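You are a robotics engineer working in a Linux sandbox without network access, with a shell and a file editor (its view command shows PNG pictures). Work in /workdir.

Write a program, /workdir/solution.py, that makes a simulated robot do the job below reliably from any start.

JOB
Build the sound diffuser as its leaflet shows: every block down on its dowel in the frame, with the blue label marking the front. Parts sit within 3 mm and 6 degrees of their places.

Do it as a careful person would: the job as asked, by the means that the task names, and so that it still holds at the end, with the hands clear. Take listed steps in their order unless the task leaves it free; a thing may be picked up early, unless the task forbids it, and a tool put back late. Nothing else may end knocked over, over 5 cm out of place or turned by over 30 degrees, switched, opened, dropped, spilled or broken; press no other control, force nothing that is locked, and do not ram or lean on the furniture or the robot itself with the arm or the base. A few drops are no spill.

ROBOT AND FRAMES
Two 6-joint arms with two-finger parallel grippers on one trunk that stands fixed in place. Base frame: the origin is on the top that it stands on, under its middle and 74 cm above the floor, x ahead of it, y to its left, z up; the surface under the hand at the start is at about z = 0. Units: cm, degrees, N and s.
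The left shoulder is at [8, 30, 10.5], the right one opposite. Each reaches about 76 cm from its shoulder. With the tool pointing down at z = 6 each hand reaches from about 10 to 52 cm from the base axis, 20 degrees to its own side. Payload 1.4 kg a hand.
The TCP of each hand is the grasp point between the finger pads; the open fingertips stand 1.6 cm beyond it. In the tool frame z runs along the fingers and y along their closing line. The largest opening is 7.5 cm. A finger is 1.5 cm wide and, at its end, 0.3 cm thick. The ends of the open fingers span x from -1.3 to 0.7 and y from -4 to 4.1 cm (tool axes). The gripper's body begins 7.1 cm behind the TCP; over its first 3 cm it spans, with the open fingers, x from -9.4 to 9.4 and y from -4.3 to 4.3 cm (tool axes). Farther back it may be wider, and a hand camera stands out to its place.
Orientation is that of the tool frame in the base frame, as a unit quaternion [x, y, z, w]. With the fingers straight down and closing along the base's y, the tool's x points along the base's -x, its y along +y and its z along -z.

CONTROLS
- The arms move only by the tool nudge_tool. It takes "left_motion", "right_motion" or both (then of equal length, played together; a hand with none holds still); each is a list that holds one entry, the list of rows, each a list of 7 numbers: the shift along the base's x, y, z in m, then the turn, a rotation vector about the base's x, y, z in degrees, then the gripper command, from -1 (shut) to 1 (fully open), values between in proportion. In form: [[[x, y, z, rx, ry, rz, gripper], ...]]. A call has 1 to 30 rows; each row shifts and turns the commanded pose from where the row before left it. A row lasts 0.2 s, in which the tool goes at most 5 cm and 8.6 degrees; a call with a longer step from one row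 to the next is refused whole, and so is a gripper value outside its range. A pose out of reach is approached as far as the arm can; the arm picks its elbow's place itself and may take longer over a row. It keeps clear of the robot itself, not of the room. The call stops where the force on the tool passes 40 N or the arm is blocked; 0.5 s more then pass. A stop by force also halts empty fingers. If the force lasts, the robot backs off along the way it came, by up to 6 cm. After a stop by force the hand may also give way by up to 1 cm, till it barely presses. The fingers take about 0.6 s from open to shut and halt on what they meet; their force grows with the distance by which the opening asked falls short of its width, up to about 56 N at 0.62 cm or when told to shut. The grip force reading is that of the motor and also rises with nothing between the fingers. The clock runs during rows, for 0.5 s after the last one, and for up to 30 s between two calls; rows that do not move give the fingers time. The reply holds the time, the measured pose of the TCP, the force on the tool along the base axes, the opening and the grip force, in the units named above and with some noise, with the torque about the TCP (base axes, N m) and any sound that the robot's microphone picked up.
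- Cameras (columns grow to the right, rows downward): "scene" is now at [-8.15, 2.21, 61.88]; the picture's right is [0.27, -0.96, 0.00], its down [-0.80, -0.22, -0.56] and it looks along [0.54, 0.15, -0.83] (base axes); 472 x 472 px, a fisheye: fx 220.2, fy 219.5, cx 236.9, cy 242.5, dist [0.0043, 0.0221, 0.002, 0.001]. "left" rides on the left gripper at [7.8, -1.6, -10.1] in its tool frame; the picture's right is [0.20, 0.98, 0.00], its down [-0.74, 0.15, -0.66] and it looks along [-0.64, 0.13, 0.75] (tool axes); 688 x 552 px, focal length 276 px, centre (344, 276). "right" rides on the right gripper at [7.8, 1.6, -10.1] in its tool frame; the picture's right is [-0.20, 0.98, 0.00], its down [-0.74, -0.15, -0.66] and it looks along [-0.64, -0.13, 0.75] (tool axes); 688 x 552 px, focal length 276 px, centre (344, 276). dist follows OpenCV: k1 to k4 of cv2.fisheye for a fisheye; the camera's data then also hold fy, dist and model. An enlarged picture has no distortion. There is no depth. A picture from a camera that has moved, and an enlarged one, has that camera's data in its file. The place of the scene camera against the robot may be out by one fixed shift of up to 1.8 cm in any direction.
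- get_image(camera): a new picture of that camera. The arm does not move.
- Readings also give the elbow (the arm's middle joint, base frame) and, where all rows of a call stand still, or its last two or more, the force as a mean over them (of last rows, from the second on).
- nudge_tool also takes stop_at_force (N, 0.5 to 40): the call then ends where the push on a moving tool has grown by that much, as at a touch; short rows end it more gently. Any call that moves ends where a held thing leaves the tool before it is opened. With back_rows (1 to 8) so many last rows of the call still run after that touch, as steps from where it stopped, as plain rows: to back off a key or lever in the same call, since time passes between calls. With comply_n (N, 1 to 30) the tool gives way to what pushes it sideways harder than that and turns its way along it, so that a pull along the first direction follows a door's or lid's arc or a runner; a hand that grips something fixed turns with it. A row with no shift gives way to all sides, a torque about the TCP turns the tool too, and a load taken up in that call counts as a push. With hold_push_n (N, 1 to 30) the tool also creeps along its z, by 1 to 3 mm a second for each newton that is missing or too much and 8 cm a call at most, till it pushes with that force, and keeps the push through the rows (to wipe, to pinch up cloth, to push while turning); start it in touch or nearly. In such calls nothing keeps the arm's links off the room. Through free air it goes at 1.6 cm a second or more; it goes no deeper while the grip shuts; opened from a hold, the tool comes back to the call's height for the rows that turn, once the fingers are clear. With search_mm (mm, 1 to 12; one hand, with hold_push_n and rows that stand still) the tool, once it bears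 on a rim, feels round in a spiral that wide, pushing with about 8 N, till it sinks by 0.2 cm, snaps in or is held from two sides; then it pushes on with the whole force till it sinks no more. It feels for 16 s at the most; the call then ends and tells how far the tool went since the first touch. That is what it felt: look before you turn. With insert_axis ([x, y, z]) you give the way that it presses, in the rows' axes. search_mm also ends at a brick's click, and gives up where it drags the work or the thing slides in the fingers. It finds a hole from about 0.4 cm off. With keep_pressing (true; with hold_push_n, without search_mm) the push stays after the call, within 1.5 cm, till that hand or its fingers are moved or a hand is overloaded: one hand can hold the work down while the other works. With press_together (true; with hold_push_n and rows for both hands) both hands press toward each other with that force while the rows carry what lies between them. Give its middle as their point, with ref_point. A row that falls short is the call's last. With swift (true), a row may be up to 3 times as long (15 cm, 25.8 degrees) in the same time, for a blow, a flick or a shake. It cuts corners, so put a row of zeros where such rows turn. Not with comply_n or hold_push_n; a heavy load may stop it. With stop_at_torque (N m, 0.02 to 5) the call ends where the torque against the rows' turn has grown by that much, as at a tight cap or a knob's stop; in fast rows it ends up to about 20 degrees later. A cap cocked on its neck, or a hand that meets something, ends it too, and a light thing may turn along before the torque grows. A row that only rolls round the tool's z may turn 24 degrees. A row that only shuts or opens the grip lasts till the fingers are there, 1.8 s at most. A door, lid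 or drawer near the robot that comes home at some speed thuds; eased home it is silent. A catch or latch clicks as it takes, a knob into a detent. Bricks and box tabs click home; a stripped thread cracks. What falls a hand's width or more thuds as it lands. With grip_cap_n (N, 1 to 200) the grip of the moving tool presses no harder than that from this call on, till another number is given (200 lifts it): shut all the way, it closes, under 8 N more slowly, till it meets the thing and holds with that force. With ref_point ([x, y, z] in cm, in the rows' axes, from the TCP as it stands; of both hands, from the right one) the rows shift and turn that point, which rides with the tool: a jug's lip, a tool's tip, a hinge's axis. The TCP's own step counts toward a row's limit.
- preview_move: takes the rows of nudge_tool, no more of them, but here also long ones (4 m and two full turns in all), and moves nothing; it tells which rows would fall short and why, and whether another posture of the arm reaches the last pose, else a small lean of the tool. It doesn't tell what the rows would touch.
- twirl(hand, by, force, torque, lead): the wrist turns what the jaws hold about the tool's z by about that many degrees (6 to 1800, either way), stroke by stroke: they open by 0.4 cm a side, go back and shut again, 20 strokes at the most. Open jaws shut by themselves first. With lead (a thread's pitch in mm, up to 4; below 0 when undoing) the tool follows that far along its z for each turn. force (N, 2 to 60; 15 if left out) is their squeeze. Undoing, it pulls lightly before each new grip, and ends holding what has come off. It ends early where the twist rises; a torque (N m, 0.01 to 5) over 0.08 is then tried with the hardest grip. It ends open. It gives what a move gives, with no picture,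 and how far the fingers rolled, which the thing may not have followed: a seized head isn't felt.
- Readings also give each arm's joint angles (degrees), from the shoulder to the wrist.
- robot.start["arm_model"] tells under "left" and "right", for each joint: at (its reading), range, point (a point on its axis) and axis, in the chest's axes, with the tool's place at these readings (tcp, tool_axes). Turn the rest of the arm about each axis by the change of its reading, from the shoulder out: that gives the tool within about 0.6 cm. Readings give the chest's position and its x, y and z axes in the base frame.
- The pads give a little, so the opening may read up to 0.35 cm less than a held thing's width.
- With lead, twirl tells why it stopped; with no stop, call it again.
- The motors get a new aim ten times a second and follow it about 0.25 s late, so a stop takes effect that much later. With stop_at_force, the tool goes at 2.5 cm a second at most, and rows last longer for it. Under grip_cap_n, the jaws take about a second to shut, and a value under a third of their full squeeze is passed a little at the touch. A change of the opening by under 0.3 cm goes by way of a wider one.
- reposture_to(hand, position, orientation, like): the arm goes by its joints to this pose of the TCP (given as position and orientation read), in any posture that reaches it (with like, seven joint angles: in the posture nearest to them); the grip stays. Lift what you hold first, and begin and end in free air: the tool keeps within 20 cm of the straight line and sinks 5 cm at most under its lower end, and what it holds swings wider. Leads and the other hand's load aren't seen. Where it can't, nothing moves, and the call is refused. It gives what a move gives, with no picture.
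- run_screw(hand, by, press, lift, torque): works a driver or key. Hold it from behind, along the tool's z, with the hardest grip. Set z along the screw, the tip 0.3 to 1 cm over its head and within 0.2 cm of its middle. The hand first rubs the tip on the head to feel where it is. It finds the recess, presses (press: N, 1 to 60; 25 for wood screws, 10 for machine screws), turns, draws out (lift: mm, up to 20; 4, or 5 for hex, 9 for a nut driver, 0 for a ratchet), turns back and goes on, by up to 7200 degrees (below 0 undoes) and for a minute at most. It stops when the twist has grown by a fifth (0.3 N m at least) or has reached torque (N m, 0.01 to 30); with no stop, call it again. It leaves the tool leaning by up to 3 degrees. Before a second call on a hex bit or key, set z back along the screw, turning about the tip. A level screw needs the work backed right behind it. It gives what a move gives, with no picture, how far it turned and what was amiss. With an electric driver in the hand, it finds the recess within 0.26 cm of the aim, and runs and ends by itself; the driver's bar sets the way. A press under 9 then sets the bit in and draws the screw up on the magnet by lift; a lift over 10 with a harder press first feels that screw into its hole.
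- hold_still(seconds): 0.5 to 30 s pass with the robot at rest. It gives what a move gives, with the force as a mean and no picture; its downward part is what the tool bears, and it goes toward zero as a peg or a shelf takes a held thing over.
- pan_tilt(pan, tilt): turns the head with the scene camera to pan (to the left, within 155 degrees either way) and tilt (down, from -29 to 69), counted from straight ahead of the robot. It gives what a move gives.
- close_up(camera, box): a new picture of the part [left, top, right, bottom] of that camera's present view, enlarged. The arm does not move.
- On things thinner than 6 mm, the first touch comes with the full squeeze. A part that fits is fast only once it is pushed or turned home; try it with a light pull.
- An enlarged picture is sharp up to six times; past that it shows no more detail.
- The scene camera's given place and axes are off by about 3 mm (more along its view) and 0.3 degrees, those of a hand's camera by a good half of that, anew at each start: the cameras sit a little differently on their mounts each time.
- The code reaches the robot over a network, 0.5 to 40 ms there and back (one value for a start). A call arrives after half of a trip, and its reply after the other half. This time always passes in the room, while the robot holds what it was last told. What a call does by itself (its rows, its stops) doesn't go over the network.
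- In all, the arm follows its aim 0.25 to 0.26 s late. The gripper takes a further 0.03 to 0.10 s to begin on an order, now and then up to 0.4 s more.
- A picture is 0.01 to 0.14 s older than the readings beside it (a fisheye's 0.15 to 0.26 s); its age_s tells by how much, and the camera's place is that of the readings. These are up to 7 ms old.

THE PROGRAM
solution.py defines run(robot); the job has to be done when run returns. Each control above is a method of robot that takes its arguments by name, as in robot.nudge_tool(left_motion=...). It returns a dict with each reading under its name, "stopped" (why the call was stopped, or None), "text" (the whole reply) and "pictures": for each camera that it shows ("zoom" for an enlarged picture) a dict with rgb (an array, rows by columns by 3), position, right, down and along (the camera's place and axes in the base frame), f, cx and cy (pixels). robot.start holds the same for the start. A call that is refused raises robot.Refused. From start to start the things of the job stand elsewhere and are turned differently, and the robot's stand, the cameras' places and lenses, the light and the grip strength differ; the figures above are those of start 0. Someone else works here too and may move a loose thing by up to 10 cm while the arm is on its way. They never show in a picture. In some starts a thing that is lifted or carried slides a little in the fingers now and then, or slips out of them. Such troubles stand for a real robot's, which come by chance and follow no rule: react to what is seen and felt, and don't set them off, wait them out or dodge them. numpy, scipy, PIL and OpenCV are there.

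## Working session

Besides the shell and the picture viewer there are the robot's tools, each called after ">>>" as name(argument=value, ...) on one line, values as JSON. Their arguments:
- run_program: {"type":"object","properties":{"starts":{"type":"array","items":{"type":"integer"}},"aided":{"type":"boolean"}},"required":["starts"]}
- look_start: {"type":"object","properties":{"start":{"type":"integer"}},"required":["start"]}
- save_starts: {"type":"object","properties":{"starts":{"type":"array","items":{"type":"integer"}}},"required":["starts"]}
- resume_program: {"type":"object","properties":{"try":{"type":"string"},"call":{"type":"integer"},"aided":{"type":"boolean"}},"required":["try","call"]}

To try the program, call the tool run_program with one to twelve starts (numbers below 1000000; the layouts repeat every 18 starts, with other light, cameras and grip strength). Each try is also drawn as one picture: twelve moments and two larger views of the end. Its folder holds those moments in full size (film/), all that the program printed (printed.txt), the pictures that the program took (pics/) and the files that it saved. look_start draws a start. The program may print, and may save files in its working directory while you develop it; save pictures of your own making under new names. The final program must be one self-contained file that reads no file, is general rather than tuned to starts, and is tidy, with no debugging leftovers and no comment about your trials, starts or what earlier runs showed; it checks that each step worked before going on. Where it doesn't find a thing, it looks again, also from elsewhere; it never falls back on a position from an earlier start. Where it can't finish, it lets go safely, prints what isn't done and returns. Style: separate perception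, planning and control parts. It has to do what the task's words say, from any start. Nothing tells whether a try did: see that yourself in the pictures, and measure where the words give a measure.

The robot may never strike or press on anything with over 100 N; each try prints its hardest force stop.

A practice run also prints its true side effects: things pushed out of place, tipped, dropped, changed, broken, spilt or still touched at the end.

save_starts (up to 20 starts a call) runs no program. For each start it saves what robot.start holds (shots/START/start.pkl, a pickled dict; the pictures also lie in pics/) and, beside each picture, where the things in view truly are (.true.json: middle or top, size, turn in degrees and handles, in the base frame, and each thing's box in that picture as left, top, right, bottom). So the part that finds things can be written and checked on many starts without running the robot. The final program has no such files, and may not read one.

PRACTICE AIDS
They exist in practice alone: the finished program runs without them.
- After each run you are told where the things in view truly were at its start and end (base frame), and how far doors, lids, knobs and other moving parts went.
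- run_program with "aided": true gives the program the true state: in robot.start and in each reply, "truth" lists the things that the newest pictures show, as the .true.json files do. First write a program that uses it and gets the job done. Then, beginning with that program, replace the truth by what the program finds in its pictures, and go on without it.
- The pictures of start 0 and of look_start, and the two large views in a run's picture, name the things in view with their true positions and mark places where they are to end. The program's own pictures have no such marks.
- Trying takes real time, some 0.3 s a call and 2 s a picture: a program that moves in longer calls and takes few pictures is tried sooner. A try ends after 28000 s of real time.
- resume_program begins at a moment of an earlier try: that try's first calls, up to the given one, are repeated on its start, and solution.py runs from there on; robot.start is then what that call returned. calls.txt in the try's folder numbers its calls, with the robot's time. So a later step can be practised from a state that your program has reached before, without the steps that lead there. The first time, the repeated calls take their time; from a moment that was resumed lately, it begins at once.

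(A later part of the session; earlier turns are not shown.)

>>> run_program(starts=[161,179,197,146,164,150,151,174,158,145])

```text
start 161: the program ran to its end; ended at 3541 s after 1831 calls; force stops 0; side effects: none; picture: runs/021_start161/film.png
truly, at the start (base frame, cm): diffuser frame middle [32.9, 1.5, 1.3], turned -170.0 degrees; diffuser block middle [47.0, 19.1, 3.4], turned -134.0 degrees; diffuser block middle [38.1, 33.4, 1.4], turned -143.0 degrees; diffuser block middle [38.2, -13.3, 4.4], turned -92.0 degrees; diffuser block middle [48.0, -14.5, 2.4], turned -81.0 degrees; diffuser block middle [21.0, -25.3, 4.4], turned -106.0 degrees; diffuser block middle [43.2, -25.6, 2.4], turned 151.0 degrees; diffuser block middle [15.0, -11.0, 4.4], turned -99.0 degrees; diffuser block middle [32.1, -20.4, 1.4], turned -119.0 degrees; diffuser block middle [30.6, 16.9, 3.4], turned -102.0 degrees; diffuser block middle [40.7, 25.8, 1.4], turned 154.0 degrees; diffuser block middle [24.8, 19.3, 4.4], turned -89.0 degrees; diffuser block middle [50.2, 27.7, 2.4], turned 63.0 degrees; diffuser block middle [15.2, 11.8, 3.4], turned -66.0 degrees; diffuser block middle [13.8, -27.3, 1.4], turned -91.0 degrees; diffuser block middle [31.8, 23.5, 3.4], turned -98.0 degrees
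truly, at the end (base frame, cm): diffuser frame middle [32.9, 1.5, 1.3], turned -170.0 degrees; diffuser block middle [47.0, 19.1, 3.4], turned -134.0 degrees; diffuser block middle [28.7, 2.8, 2.6], turned -79.0 degrees; diffuser block middle [38.2, -13.3, 4.4], turned -92.0 degrees; diffuser block middle [48.0, -14.5, 2.4], turned -81.0 degrees; diffuser block middle [13.5, -0.3, 4.4], turned 0.0 degrees; diffuser block middle [43.2, -25.6, 2.4], turned 151.0 degrees; diffuser block middle [12.5, -13.9, 4.4], turned -120.0 degrees; diffuser block middle [25.6, -1.8, 2.6], turned -170.0 degrees; diffuser block middle [30.6, 16.9, 3.4], turned -102.0 degrees; diffuser block middle [33.2, -0.4, 2.6], turned 10.0 degrees; diffuser block middle [24.8, 19.3, 4.4], turned -89.0 degrees; diffuser block middle [50.2, 27.7, 2.4], turned 63.0 degrees; diffuser block middle [15.2, 11.8, 3.4], turned -66.0 degrees; diffuser block middle [13.8, -27.3, 1.4], turned -91.0 degrees; diffuser block middle [31.8, 23.5, 3.4], turned -98.0 degrees
Not done: too many steps went wrong; 16 of the blocks are not in the frame.

start 179: the program ran to its end; ended at 1362 s after 1036 calls; force stops 0; side effects: none; picture: runs/021_start179/film.png
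truly, at the start (base frame, cm): diffuser frame middle [32.9, 1.5, 1.3], turned -170.0 degrees; diffuser block middle [47.0, 19.1, 3.4], turned -134.0 degrees; diffuser block middle [38.1, 33.4, 1.4], turned -143.0 degrees; diffuser block middle [38.2, -13.3, 4.4], turned -92.0 degrees; diffuser block middle [48.0, -14.5, 2.4], turned -81.0 degrees; diffuser block middle [21.0, -25.3, 4.4], turned -106.0 degrees; diffuser block middle [43.2, -25.6, 2.4], turned 151.0 degrees; diffuser block middle [15.0, -11.0, 4.4], turned -99.0 degrees; diffuser block middle [32.1, -20.4, 1.4], turned -119.0 degrees; diffuser block middle [30.6, 16.9, 3.4], turned -102.0 degrees; diffuser block middle [40.7, 25.8, 1.4], turned 154.0 degrees; diffuser block middle [24.8, 19.3, 4.4], turned -89.0 degrees; diffuser block middle [50.2, 27.7, 2.4], turned 63.0 degrees; diffuser block middle [15.2, 11.8, 3.4], turned -66.0 degrees; diffuser block middle [13.8, -27.3, 1.4], turned -91.0 degrees; diffuser block middle [31.8, 23.5, 3.4], turned -98.0 degrees
truly, at the end (base frame, cm): diffuser frame middle [32.9, 1.5, 1.3], turned -170.0 degrees; diffuser block middle [29.4, -1.0, 4.6], turned -170.0 degrees; diffuser block middle [28.7, 2.7, 2.6], turned -80.0 degrees; diffuser block middle [33.9, -4.2, 5.6], turned -82.0 degrees; diffuser block middle [36.3, 4.1, 3.6], turned 10.0 degrees; diffuser block middle [26.3, -5.6, 5.6], turned 10.0 degrees; diffuser block middle [31.8, 7.2, 3.6], turned -80.0 degrees; diffuser block middle [40.1, 4.7, 5.6], turned -80.0 degrees; diffuser block middle [25.6, -1.7, 2.6], turned -170.0 degrees; diffuser block middle [32.5, 3.4, 4.6], turned -170.0 degrees; diffuser block middle [33.2, -0.4, 2.6], turned 10.0 degrees; diffuser block middle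 [28.1, 6.5, 5.6], turned -171.0 degrees; diffuser block middle [40.8, 0.9, 3.6], turned 10.0 degrees; diffuser block middle [24.9, 2.1, 4.6], turned -80.0 degrees; diffuser block middle [39.5, 8.6, 2.6], turned 100.0 degrees; diffuser block middle [35.6, 7.8, 4.6], turned -170.0 degrees
Looking again: the block is not where it was.
The diffuser is complete.

start 197: the program ran to its end; ended at 1599 s after 1192 calls; force stops 0; side effects: none; picture: runs/021_start197/film.png
truly, at the start (base frame, cm): diffuser frame middle [32.9, 1.5, 1.3], turned -170.0 degrees; diffuser block middle [47.0, 19.1, 3.4], turned -134.0 degrees; diffuser block middle [38.1, 33.4, 1.4], turned -143.0 degrees; diffuser block middle [38.2, -13.3, 4.4], turned -92.0 degrees; diffuser block middle [48.0, -14.5, 2.4], turned -81.0 degrees; diffuser block middle [21.0, -25.3, 4.4], turned -106.0 degrees; diffuser block middle [43.2, -25.6, 2.4], turned 151.0 degrees; diffuser block middle [15.0, -11.0, 4.4], turned -99.0 degrees; diffuser block middle [32.1, -20.4, 1.4], turned -119.0 degrees; diffuser block middle [30.6, 16.9, 3.4], turned -102.0 degrees; diffuser block middle [40.7, 25.8, 1.4], turned 154.0 degrees; diffuser block middle [24.8, 19.3, 4.4], turned -89.0 degrees; diffuser block middle [50.2, 27.7, 2.4], turned 63.0 degrees; diffuser block middle [15.2, 11.8, 3.4], turned -66.0 degrees; diffuser block middle [13.8, -27.3, 1.4], turned -91.0 degrees; diffuser block middle [31.8, 23.5, 3.4], turned -98.0 degrees
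truly, at the end (base frame, cm): diffuser frame middle [32.9, 1.5, 1.3], turned -170.0 degrees; diffuser block middle [29.4, -1.1, 4.6], turned -169.0 degrees; diffuser block middle [28.7, 2.7, 2.6], turned -80.0 degrees; diffuser block middle [33.9, -4.2, 5.6], turned -81.0 degrees; diffuser block middle [40.8, 0.9, 3.6], turned -170.0 degrees; diffuser block middle [26.3, -5.6, 5.6], turned 11.0 degrees; diffuser block middle [31.9, 7.2, 3.6], turned -80.0 degrees; diffuser block middle [37.0, 0.3, 5.6], turned -79.0 degrees; diffuser block middle [25.6, -1.8, 2.6], turned -170.0 degrees; diffuser block middle [32.5, 3.3, 4.6], turned -168.0 degrees; diffuser block middle [33.2, -0.4, 2.6], turned 10.0 degrees; diffuser block middle [28.1, 6.5, 5.6], turned -171.0 degrees; diffuser block middle [36.3, 4.1, 3.6], turned 10.0 degrees; diffuser block middle [25.0, 2.0, 4.6], turned -82.0 degrees; diffuser block middle [39.5, 8.5, 2.6], turned -80.0 degrees; diffuser block middle [35.7, 7.9, 4.6], turned -80.0 degrees
Looking again: the block is not where it was.
Looking again: the block is not between the fingers.
Looking again: the block lies otherwise than it seemed.
Looking again: the block did not meet the table.
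The diffuser is complete.

start 146: the program ran to its end; ended at 1381 s after 1038 calls; force stops 0; side effects: none; picture: runs/021_start146/film.png
truly, at the start (base frame, cm): diffuser frame middle [36.4, 9.9, 1.3], turned -96.0 degrees; diffuser block middle [50.2, 28.6, 3.4], turned -115.0 degrees; diffuser block middle [25.6, 45.2, 1.4], turned -70.0 degrees; diffuser block middle [41.0, -7.8, 4.4], turned -66.0 degrees; diffuser block middle [47.8, -9.2, 2.4], turned -90.0 degrees; diffuser block middle [14.4, -10.6, 4.4], turned -126.0 degrees; diffuser block middle [38.2, -14.7, 2.4], turned -96.0 degrees; diffuser block middle [20.1, 0.6, 4.4], turned 88.0 degrees; diffuser block middle [25.7, -13.0, 1.4], turned -68.0 degrees; diffuser block middle [30.4, 26.1, 3.4], turned -100.0 degrees; diffuser block middle [35.3, 35.5, 1.4], turned 162.0 degrees; diffuser block middle [19.0, 16.8, 4.4], turned -76.0 degrees; diffuser block middle [48.2, 35.9, 2.4], turned 159.0 degrees; diffuser block middle [14.7, 32.3, 3.4], turned -65.0 degrees; diffuser block middle [18.8, -20.0, 1.4], turned -115.0 degrees; diffuser block middle [23.3, 36.0, 3.4], turned -68.0 degrees
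truly, at the end (base frame, cm): diffuser frame middle [36.4, 9.9, 1.3], turned -96.0 degrees; diffuser block middle [33.7, 2.4, 4.6], turned -95.0 degrees; diffuser block middle [34.1, 6.3, 2.6], turned 85.0 degrees; diffuser block middle [41.4, 1.7, 5.6], turned -6.0 degrees; diffuser block middle [34.8, 14.0, 3.6], turned 85.0 degrees; diffuser block middle [30.3, 6.6, 5.6], turned -5.0 degrees; diffuser block middle [29.8, 2.8, 3.6], turned -96.0 degrees; diffuser block middle [42.1, 9.4, 5.6], turned 175.0 degrees; diffuser block middle [38.2, 9.8, 2.6], turned -5.0 degrees; diffuser block middle [38.0, 5.9, 4.6], turned -95.0 degrees; diffuser block middle [42.5, 13.3, 2.6], turned 175.0 degrees; diffuser block middle [38.6, 13.6, 5.6], turned -5.0 degrees; diffuser block middle [41.7, 5.5, 3.6], turned 85.0 degrees; diffuser block middle [34.5, 10.1, 4.6], turned -6.0 degrees; diffuser block middle [31.3, 18.2, 2.6], turned 84.0 degrees; diffuser block middle [42.9, 17.1, 4.6], turned -5.0 degrees
Looking again: the block is not where it was.
The diffuser is complete.

start 164: the program ran to its end; ended at 1489 s after 1133 calls; force stops 0; side effects: none; picture: runs/021_start164/film.png
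truly, at the start (base frame, cm): diffuser frame middle [36.4, 9.9, 1.3], turned -96.0 degrees; diffuser block middle [50.2, 28.6, 3.4], turned -115.0 degrees; diffuser block middle [25.6, 45.2, 1.4], turned -70.0 degrees; diffuser block middle [41.0, -7.8, 4.4], turned -66.0 degrees; diffuser block middle [47.8, -9.2, 2.4], turned -90.0 degrees; diffuser block middle [14.4, -10.6, 4.4], turned -126.0 degrees; diffuser block middle [38.2, -14.7, 2.4], turned -96.0 degrees; diffuser block middle [20.1, 0.6, 4.4], turned 88.0 degrees; diffuser block middle [25.7, -13.0, 1.4], turned -68.0 degrees; diffuser block middle [30.4, 26.1, 3.4], turned -100.0 degrees; diffuser block middle [35.3, 35.5, 1.4], turned 162.0 degrees; diffuser block middle [19.0, 16.8, 4.4], turned -76.0 degrees; diffuser block middle [48.2, 35.9, 2.4], turned 159.0 degrees; diffuser block middle [14.7, 32.3, 3.4], turned -65.0 degrees; diffuser block middle [18.8, -20.0, 1.4], turned -115.0 degrees; diffuser block middle [23.3, 36.0, 3.4], turned -68.0 degrees
truly, at the end (base frame, cm): diffuser frame middle [36.4, 10.0, 1.3], turned -96.0 degrees; diffuser block middle [33.7, 2.4, 4.6], turned -95.0 degrees; diffuser block middle [34.1, 6.3, 2.6], turned 84.0 degrees; diffuser block middle [41.4, 1.8, 5.6], turned -6.0 degrees; diffuser block middle [34.8, 14.0, 3.6], turned -95.0 degrees; diffuser block middle [30.3, 6.7, 5.6], turned -5.0 degrees; diffuser block middle [29.8, 2.8, 3.6], turned -95.0 degrees; diffuser block middle [42.2, 9.4, 5.6], turned 175.0 degrees; diffuser block middle [38.3, 9.8, 2.6], turned -7.0 degrees; diffuser block middle [37.9, 5.9, 4.6], turned -95.0 degrees; diffuser block middle [42.5, 13.3, 2.6], turned 174.0 degrees; diffuser block middle [38.7, 13.6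, 5.6], turned -95.0 degrees; diffuser block middle [41.7, 5.6, 3.6], turned 85.0 degrees; diffuser block middle [34.4, 10.1, 4.6], turned -6.0 degrees; diffuser block middle [31.3, 18.2, 2.6], turned 85.0 degrees; diffuser block middle [42.8, 17.1, 4.6], turned -6.0 degrees
Looking again: the block is not where it was.
Looking again: the block is not between the fingers.
Looking again: the block did not meet the table.
Looking again: the block is not between the fingers.
The diffuser is complete.

start 150: the program ran to its end; ended at 1252 s after 975 calls; force stops 0; side effects: none; picture: runs/021_start150/film.png
truly, at the start (base frame, cm): diffuser frame middle [38.9, 38.3, 1.3], turned -82.0 degrees; diffuser block middle [50.2, 55.2, 3.4], turned -103.0 degrees; diffuser block middle [13.3, 59.2, 1.4], turned -63.0 degrees; diffuser block middle [39.7, 21.8, 4.4], turned -80.0 degrees; diffuser block middle [49.8, 22.1, 2.4], turned -65.0 degrees; diffuser block middle [21.2, 14.1, 4.4], turned -71.0 degrees; diffuser block middle [39.8, 11.8, 2.4], turned -93.0 degrees; diffuser block middle [29.6, 17.1, 1.4], turned -106.0 degrees; diffuser block middle [21.3, 53.1, 3.4], turned -91.0 degrees; diffuser block middle [31.9, 61.6, 1.4], turned -34.0 degrees; diffuser block middle [13.6, 47.8, 4.4], turned -32.0 degrees; diffuser block middle [47.6, 62.6, 2.4], turned -91.0 degrees; diffuser block middle [24.3, 59.2, 3.4], turned -63.0 degrees; diffuser block middle [24.9, 3.4, 1.4], turned -104.0 degrees; diffuser block middle [30.9, 68.3, 3.4], turned 118.0 degrees; diffuser block middle [34.7, 4.0, 1.4], turned -109.0 degrees
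truly, at the end (base frame, cm): diffuser frame middle [38.9, 38.3, 1.3], turned -82.0 degrees; diffuser block middle [37.0, 38.1, 4.6], turned -82.0 degrees; diffuser block middle [37.5, 34.2, 2.6], turned -172.0 degrees; diffuser block middle [33.7, 33.7, 5.6], turned 8.0 degrees; diffuser block middle [39.8, 46.2, 3.6], turned 8.0 degrees; diffuser block middle [36.0, 45.7, 5.6], turned 8.0 degrees; diffuser block middle [33.1, 37.6, 3.6], turned 8.0 degrees; diffuser block middle [40.3, 42.4, 5.6], turned -173.0 degrees; diffuser block middle [41.8, 30.9, 2.6], turned -171.0 degrees; diffuser block middle [38.0, 30.4, 4.6], turned -172.0 degrees; diffuser block middle [32.1, 45.2, 2.6], turned 98.0 degrees; diffuser block middle [44.6, 39.1, 5.6], turned -80.0 degrees; diffuser block middle [36.5, 41.9, 3.6], turned -83.0 degrees; diffuser block middle [41.3, 34.8, 4.6], turned -81.0 degrees; diffuser block middle [44.1, 42.9, 2.6], turned 8.0 degrees; diffuser block middle [43.7, 46.7, 4.6], turned 98.0 degrees
The diffuser is complete.

start 151: the program ran to its end; ended at 1339 s after 1038 calls; force stops 0; side effects: none; picture: runs/021_start151/film.png
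truly, at the start (base frame, cm): diffuser frame middle [38.1, 3.9, 1.3], turned -89.0 degrees; diffuser block middle [47.8, 19.2, 3.4], turned -57.0 degrees; diffuser block middle [38.4, -12.7, 4.4], turned -97.0 degrees; diffuser block middle [46.3, -17.1, 2.4], turned -87.0 degrees; diffuser block middle [20.2, -18.8, 4.4], turned -77.0 degrees; diffuser block middle [40.7, -24.4, 2.4], turned -83.0 degrees; diffuser block middle [17.3, -1.0, 4.4], turned -109.0 degrees; diffuser block middle [30.6, -19.1, 1.4], turned -94.0 degrees; diffuser block middle [20.8, 8.6, 3.4], turned 44.0 degrees; diffuser block middle [36.7, 33.3, 1.4], turned -96.0 degrees; diffuser block middle [22.1, 19.2, 4.4], turned 98.0 degrees; diffuser block middle [47.1, 34.0, 2.4], turned -65.0 degrees; diffuser block middle [22.5, 27.7, 3.4], turned -101.0 degrees; diffuser block middle [21.5, -25.4, 1.4], turned -52.0 degrees; diffuser block middle [29.3, 21.5, 3.4], turned -87.0 degrees; diffuser block middle [31.0, -30.1, 1.4], turned -117.0 degrees
truly, at the end (base frame, cm): diffuser frame middle [38.1, 3.9, 1.3], turned -89.0 degrees; diffuser block middle [40.1, 0.0, 4.6], turned -86.0 degrees; diffuser block middle [32.2, 11.5, 2.6], turned 90.0 degrees; diffuser block middle [40.0, 7.7, 5.6], turned -90.0 degrees; diffuser block middle [36.2, 7.7, 3.6], turned -89.0 degrees; diffuser block middle [32.4, 0.0, 5.6], turned 1.0 degrees; diffuser block middle [44.0, 0.0, 3.6], turned -89.0 degrees; diffuser block middle [44.0, -3.8, 5.6], turned -179.0 degrees; diffuser block middle [40.0, 3.9, 2.6], turned -179.0 degrees; diffuser block middle [36.3, -3.8, 4.6], turned 0.0 degrees; diffuser block middle [43.9, 7.8, 2.6], turned -179.0 degrees; diffuser block middle [36.1, 11.5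, 5.6], turned 91.0 degrees; diffuser block middle [32.3, 3.8, 3.6], turned -179.0 degrees; diffuser block middle [43.8, 11.6, 4.6], turned -178.0 degrees; diffuser block middle [40.2, -3.8, 2.6], turned 91.0 degrees; diffuser block middle [32.3, 7.6, 4.6], turned -89.0 degrees
The diffuser is complete.

start 174: the program ran to its end; ended at 1511 s after 1158 calls; force stops 0; side effects: none; picture: runs/021_start174/film.png
truly, at the start (base frame, cm): diffuser frame middle [42.9, 8.6, 1.3], turned -89.0 degrees; diffuser block middle [52.3, 28.5, 3.4], turned -93.0 degrees; diffuser block middle [39.9, -6.9, 4.4], turned -95.0 degrees; diffuser block middle [49.6, -6.6, 2.4], turned -78.0 degrees; diffuser block middle [14.1, -4.2, 4.4], turned -68.0 degrees; diffuser block middle [41.0, -13.4, 2.4], turned -72.0 degrees; diffuser block middle [22.5, 0.1, 4.4], turned -57.0 degrees; diffuser block middle [40.8, -19.6, 1.4], turned -97.0 degrees; diffuser block middle [45.8, 26.3, 3.4], turned -95.0 degrees; diffuser block middle [35.0, 37.6, 1.4], turned -73.0 degrees; diffuser block middle [17.0, 26.0, 4.4], turned -134.0 degrees; diffuser block middle [50.9, 38.4, 2.4], turned -113.0 degrees; diffuser block middle [26.4, 28.5, 3.4], turned -99.0 degrees; diffuser block middle [18.7, -18.0, 1.4], turned -178.0 degrees; diffuser block middle [34.0, 30.5, 3.4], turned -107.0 degrees; diffuser block middle [32.9, -26.4, 1.4], turned -76.0 degrees
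truly, at the end (base frame, cm): diffuser frame middle [42.9, 8.6, 1.3], turned -89.0 degrees; diffuser block middle [41.1, 0.8, 4.6], turned -89.0 degrees; diffuser block middle [37.0, 16.2, 2.6], turned 90.0 degrees; diffuser block middle [44.8, 12.4, 5.6], turned -89.0 degrees; diffuser block middle [40.9, 12.4, 3.6], turned 0.0 degrees; diffuser block middle [48.7, 8.7, 5.6], turned 1.0 degrees; diffuser block middle [48.8, 4.8, 3.6], turned -180.0 degrees; diffuser block middle [40.9, 16.3, 5.6], turned 1.0 degrees; diffuser block middle [44.8, 8.6, 2.6], turned -180.0 degrees; diffuser block middle [37.1, 12.4, 4.6], turned -89.0 degrees; diffuser block middle [48.6, 12.6, 2.6], turned 179.0 degrees; diffuser block middle [48.9, 0.9, 5.6], turned 92.0 degrees; diffuser block middle [37.2, 0.8, 3.6], turned -179.0 degrees; diffuser block middle [48.6, 16.4, 4.6], turned -89.0 degrees; diffuser block middle [44.9, 0.9, 2.6], turned -178.0 degrees; diffuser block middle [44.9, 4.7, 4.6], turned -90.0 degrees
The diffuser is complete.

start 158: the program ran to its end; ended at 1339 s after 1031 calls; force stops 0; side effects: none; picture: runs/021_start158/film.png
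truly, at the start (base frame, cm): diffuser frame middle [34.6, 3.7, 1.3], turned -98.0 degrees; diffuser block middle [52.8, 20.5, 3.4], turned -87.0 degrees; diffuser block middle [21.5, 33.6, 1.4], turned -28.0 degrees; diffuser block middle [38.7, -12.8, 4.4], turned -77.0 degrees; diffuser block middle [45.5, -13.9, 2.4], turned -83.0 degrees; diffuser block middle [17.1, -14.8, 4.4], turned -96.0 degrees; diffuser block middle [39.9, -25.0, 2.4], turned 135.0 degrees; diffuser block middle [15.4, -4.4, 4.4], turned -73.0 degrees; diffuser block middle [25.1, -14.4, 1.4], turned -87.0 degrees; diffuser block middle [31.0, 23.1, 3.4], turned -64.0 degrees; diffuser block middle [40.1, 26.3, 1.4], turned -89.0 degrees; diffuser block middle [18.3, 16.0, 4.4], turned -81.0 degrees; diffuser block middle [50.6, 27.7, 2.4], turned -64.0 degrees; diffuser block middle [22.7, 22.4, 3.4], turned -118.0 degrees; diffuser block middle [14.1, -23.2, 1.4], turned -71.0 degrees; diffuser block middle [34.2, 30.2, 3.4], turned -77.0 degrees
truly, at the end (base frame, cm): diffuser frame middle [34.6, 3.7, 1.3], turned -98.0 degrees; diffuser block middle [32.7, 4.0, 4.6], turned -97.0 degrees; diffuser block middle [32.2, 0.2, 2.6], turned -98.0 degrees; diffuser block middle [39.3, -4.7, 5.6], turned -8.0 degrees; diffuser block middle [33.2, 7.8, 3.6], turned -8.0 degrees; diffuser block middle [33.8, 11.6, 5.6], turned -8.0 degrees; diffuser block middle [27.8, -3.1, 3.6], turned 172.0 degrees; diffuser block middle [28.4, 0.7, 5.6], turned -98.0 degrees; diffuser block middle [35.5, -4.2, 2.6], turned -98.0 degrees; diffuser block middle [41.4, 10.5, 4.6], turned -96.0 degrees; diffuser block middle [40.9, 6.7, 2.6], turned -98.0 degrees; diffuser block middle [37.1, 7.3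, 5.6], turned -9.0 degrees; diffuser block middle [37.6, 11.1, 3.6], turned -8.0 degrees; diffuser block middle [36.0, -0.4, 4.6], turned 173.0 degrees; diffuser block middle [29.9, 12.2, 2.6], turned 82.0 degrees; diffuser block middle [29.4, 8.4, 4.6], turned -97.0 degrees
The diffuser is complete.

start 145: the program ran to its end; ended at 1234 s after 967 calls; force stops 0; side effects: none; picture: runs/021_start145/film.png
truly, at the start (base frame, cm): diffuser frame middle [33.4, 10.8, 1.3], turned -94.0 degrees; diffuser block middle [42.9, 27.5, 3.4], turned -87.0 degrees; diffuser block middle [18.6, 34.9, 1.4], turned -69.0 degrees; diffuser block middle [34.2, -5.7, 4.4], turned -76.0 degrees; diffuser block middle [41.2, -7.1, 2.4], turned -56.0 degrees; diffuser block middle [9.7, -7.0, 4.4], turned -93.0 degrees; diffuser block middle [40.6, -13.7, 2.4], turned -85.0 degrees; diffuser block middle [16.9, -9.9, 4.4], turned -92.0 degrees; diffuser block middle [34.3, -11.7, 1.4], turned -94.0 degrees; diffuser block middle [26.8, 27.8, 3.4], turned -91.0 degrees; diffuser block middle [39.3, 37.8, 1.4], turned -66.0 degrees; diffuser block middle [18.3, 27.3, 4.4], turned -83.0 degrees; diffuser block middle [50.7, 34.8, 2.4], turned -93.0 degrees; diffuser block middle [26.6, 41.9, 3.4], turned -110.0 degrees; diffuser block middle [15.8, -21.8, 1.4], turned -93.0 degrees; diffuser block middle [29.0, 34.1, 3.4], turned -90.0 degrees
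truly, at the end (base frame, cm): diffuser frame middle [33.4, 10.8, 1.3], turned -94.0 degrees; diffuser block middle [30.8, 3.3, 4.6], turned -4.0 degrees; diffuser block middle [31.1, 7.1, 2.6], turned 86.0 degrees; diffuser block middle [27.3, 7.4, 5.6], turned -4.0 degrees; diffuser block middle [31.7, 14.8, 3.6], turned -94.0 degrees; diffuser block middle [38.5, 2.7, 5.6], turned -4.0 degrees; diffuser block middle [38.9, 6.6, 3.6], turned -94.0 degrees; diffuser block middle [32.1, 18.6, 5.6], turned -95.0 degrees; diffuser block middle [28.2, 19.0, 2.6], turned -95.0 degrees; diffuser block middle [35.0, 6.8, 4.6], turned -93.0 degrees; diffuser block middle [39.4, 14.2, 2.6], turned 175.0 degrees; diffuser block middle [35.6, 14.5, 5.6], turned -4.0 degrees; diffuser block middle [27.0, 3.6, 3.6], turned 86.0 degrees; diffuser block middle [27.9, 15.1, 4.6], turned -94.0 degrees; diffuser block middle [35.3, 10.6, 2.6], turned -4.0 degrees; diffuser block middle [39.8, 18.1, 4.6], turned 175.0 degrees
Looking again: the block is not between the fingers.
The diffuser is complete.
```

```bash
cd /workdir; grep -E "STEP|SETBACK|ODD| aim " runs/021_start161/dev.txt | cut -c1-200 | sed -n '9,44p'; for s in 179 197; do echo; grep -E "STEP|SETBACK|ODD| aim | at " runs/021_start$s/dev.txt | cut -c1-160 | grep -B3 -A4 SETBACK; done
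```

```text
181 STEP Move right black [ 21.56 -25.37   4.39] 0 None cost 1.5 tilt 12 z 8.1
183 aim 0.95 [ 0.24 -0.38 -0.03 -0.43  0.73  1.25]
204 STEP Move right black [ 15.44 -11.05   4.38] 0 None cost 1.7 tilt 12 z 8.1
207 aim 0.9 [ 0.05  0.01  0.13 -0.13 -0.31 -0.23]
228 STEP Move right black [ 33.49 -31.63   4.36] 0 None cost 1.7 tilt 12 z 8.1
230 aim 0.95 [ 0.25 -0.18 -0.11 -0.46  0.84 -1.16]
254 STEP Move right black [ 13.58 -14.08   4.38] 0 None cost 1.7 tilt 12 z 8.1
257 aim 0.88 [ 0.17 -0.03  0.11 -0.23  0.27  0.23]
278 STEP Move right black [ 33.55 -31.54   4.35] 0 None cost 1.7 tilt 12 z 8.0
280 aim 0.95 [ 0.24 -0.12 -0.13 -0.44  0.84 -1.86]
302 STEP Move right black [ 13.63 -14.11   4.38] 0 None cost 1.7 tilt 12 z 8.1
305 aim 0.88 [ 0.15 -0.    0.08 -0.21  0.36  0.1 ]
325 STEP Move right black [ 33.55 -31.79   4.36] 0 None cost 1.7 tilt 12 z 8.1
327 aim 0.95 [ 0.27 -0.15 -0.15 -0.43  0.84  0.08]
348 STEP Move right black [ 13.55 -14.07   4.38] 0 None cost 1.7 tilt 12 z 8.1
351 aim 0.89 [ 0.15  0.01  0.09 -0.22  0.28  0.25]
373 STEP Move right black [ 33.5  -31.75   4.36] 0 None cost 1.7 tilt 12 z 8.1
375 aim 0.95 [ 0.24 -0.16 -0.14 -0.44  0.85 -0.99]
397 STEP Move right black [ 13.62 -14.04   4.38] 0 None cost 1.7 tilt 12 z 8.1
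400 aim 0.88 [ 0.22 -0.02  0.09 -0.31  0.21  0.07]
421 STEP Move right black [ 33.48 -31.81   4.36] 0 None cost 1.7 tilt 12 z 8.1
423 aim 0.95 [ 0.26 -0.13 -0.13 -0.43  0.85 -1.13]
446 STEP Move right black [ 13.56 -14.09   4.38] 0 None cost 1.7 tilt 12 z 8.1
449 aim 0.88 [ 0.16  0.    0.09 -0.26  0.24  0.32]
469 STEP Move right black [ 33.45 -31.79   4.36] 0 None cost 1.7 tilt 12 z 8.1
471 aim 0.95 [ 0.22 -0.17 -0.21 -0.43  1.01 -1.11]
493 STEP Move right black [ 13.47 -14.06   4.38] 0 None cost 1.7 tilt 12 z 8.1
496 aim 0.89 [ 0.16 -0.01  0.12 -0.23  0.24  0.28]
516 STEP Move right black [ 33.33 -31.5    4.35] 0 None cost 1.7 tilt 12 z 8.0
518 aim 0.95 [ 0.25 -0.16 -0.12 -0.47  0.84 -0.52]
539 STEP Move right black [ 13.71 -13.99   4.38] 0 None cost 1.7 tilt 12 z 8.1
542 aim 0.89 [ 0.12  0.02  0.1  -0.2   0.29  0.17]
563 STEP Move right black [ 33.53 -31.5    4.36] 0 None cost 1.7 tilt 12 z 8.0
565 aim 0.95 [ 0.27 -0.16 -0.1  -0.46  0.78 -1.31]
587 STEP Move right black [ 13.51 -14.05   4.38] 0 None cost 1.7 tilt 12 z 8.1
590 aim 0.89 [ 0.13  0.    0.1  -0.23  0.26  0.19]

410 at 0.82 [ 0.05 -0.17 -0.02 -0.15  0.19  0.01] [ 0.16 -0.05  0.02 -0.28  0.16  0.05]
448 STEP Move right orange [ 48.28 -14.15   2.39] 0 (1, 1) cost 3.2 tilt 20 z 4.1
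451 aim 0.0 [-0.85  0.22  0.39 -0.11  0.08 -3.67]
451 SETBACK the block is not where it was
463 STEP Move right orange [ 44.64 -19.78   2.38] 0 (1, 1) cost 3.2 tilt 20 z 4.0
465 aim 0.93 [ 0.09 -0.07 -0.2  -0.45  0.02  0.27]
469 at 0.92 [-0.06  0.12  0.04 -0.01 -0.02  0.12] [ 0.05  0.1   0.05 -0.02 -0.32 -0.27]
508 STEP Move left red [15.44 12.11  3.38] 0 (4, 1) cost 1.6 tilt 15 z 6.1

386 at 0.93 [-0.01  0.19  0.1  -0.06  0.03  0.18] [ 0.06  0.17  0.2   0.04 -0.13 -0.19]
420 STEP Move left orange [50.91 28.38  2.38] 0 (0, 2) cost 2.3 tilt 20 z 4.1
422 aim 0.0 [-0.64 -0.26  0.1   0.3  -0.01  4.56]
422 SETBACK the block is not where it was
434 STEP Move right orange [ 48.67 -13.81   2.4 ] 0 (0, 2) cost 2.3 tilt 20 z 4.1
437 aim 0.93 [-0.03  0.17 -0.3  -0.34  0.39  0.13]
441 at 0.93 [-0.01  0.02  0.06  0.04  0.06 -0.09] [0.   0.12 0.08 0.22 0.16 0.16]
473 STEP Move left orange [57.46 33.76  2.38] 0 (1, 1) cost 4.6 tilt 25 z 4.0
--
960 aim 0.9 [-0.27  0.43 -0.06  0.73  0.98 -0.54]
965 at 0.9 [ 0.03 -0.09  0.08  0.04 -0.02 -0.09] [-0.01 -0.28  0.06 -0.12 -0.17 -0.19]
969 ODD {'stopped': 'stopped in row 12 (left hand): the held thing left the tool; the commanded pose is now the measured one', 'stopped in row 12 (left hand)': 
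969 SETBACK the block is not between the fingers
980 STEP Move left black [19.17 20.62  4.38] 0 (0, 1) cost 3.6 tilt 25 z 8.0
982 aim 0.79 [-0.39 -0.17 -0.13  0.5   0.71  1.36]
986 at 0.82 [ 0.12 -0.05  0.12  0.48 -0.25 -0.15] [ 0.26 -0.01  0.14  0.42 -0.53  0.36]
1021  STUCK at 4.0 [0.   0.04]
1051 STEP Move left black [35.73 18.61  1.91] 90 None cost 1.8 tilt 52 z 2.8
1053 aim 0.83 [-0.14 -0.2  -0.39  0.23  0.88 -0.49]
1053 SETBACK the block lies otherwise than it seemed
1058 STEP Move left black [35.83 18.63  1.8 ] 90 None cost 9.0 tilt 4 z 3.8
1061 aim 0.87 [-0.41  0.17 -0.24  1.15 -0.22 -0.75]
1066 at 0.83 [ 0.07 -0.02  0.03  0.3   0.09  0.24] [-0.06 -0.11  0.05  0.31  0.16  0.69]
1080 SETBACK the block did not meet the table
1082 STEP Move left black [32.15 20.01  6.02] 14 None cost 0.6 tilt 72 z 9.2
1097 STEP Move left black [35.83 18.63  1.9 ] 90 None cost 1.8 tilt 52 z 2.8
1099 aim 0.9 [ 0.06  0.01 -0.13  0.28 -0.19  1.11]
1105 at 0.85 [-0.03 -0.16  0.08 -0.01  0.04  0.02] [-0.16 -0.13  0.11 -0.25 -0.17  0.26]
```

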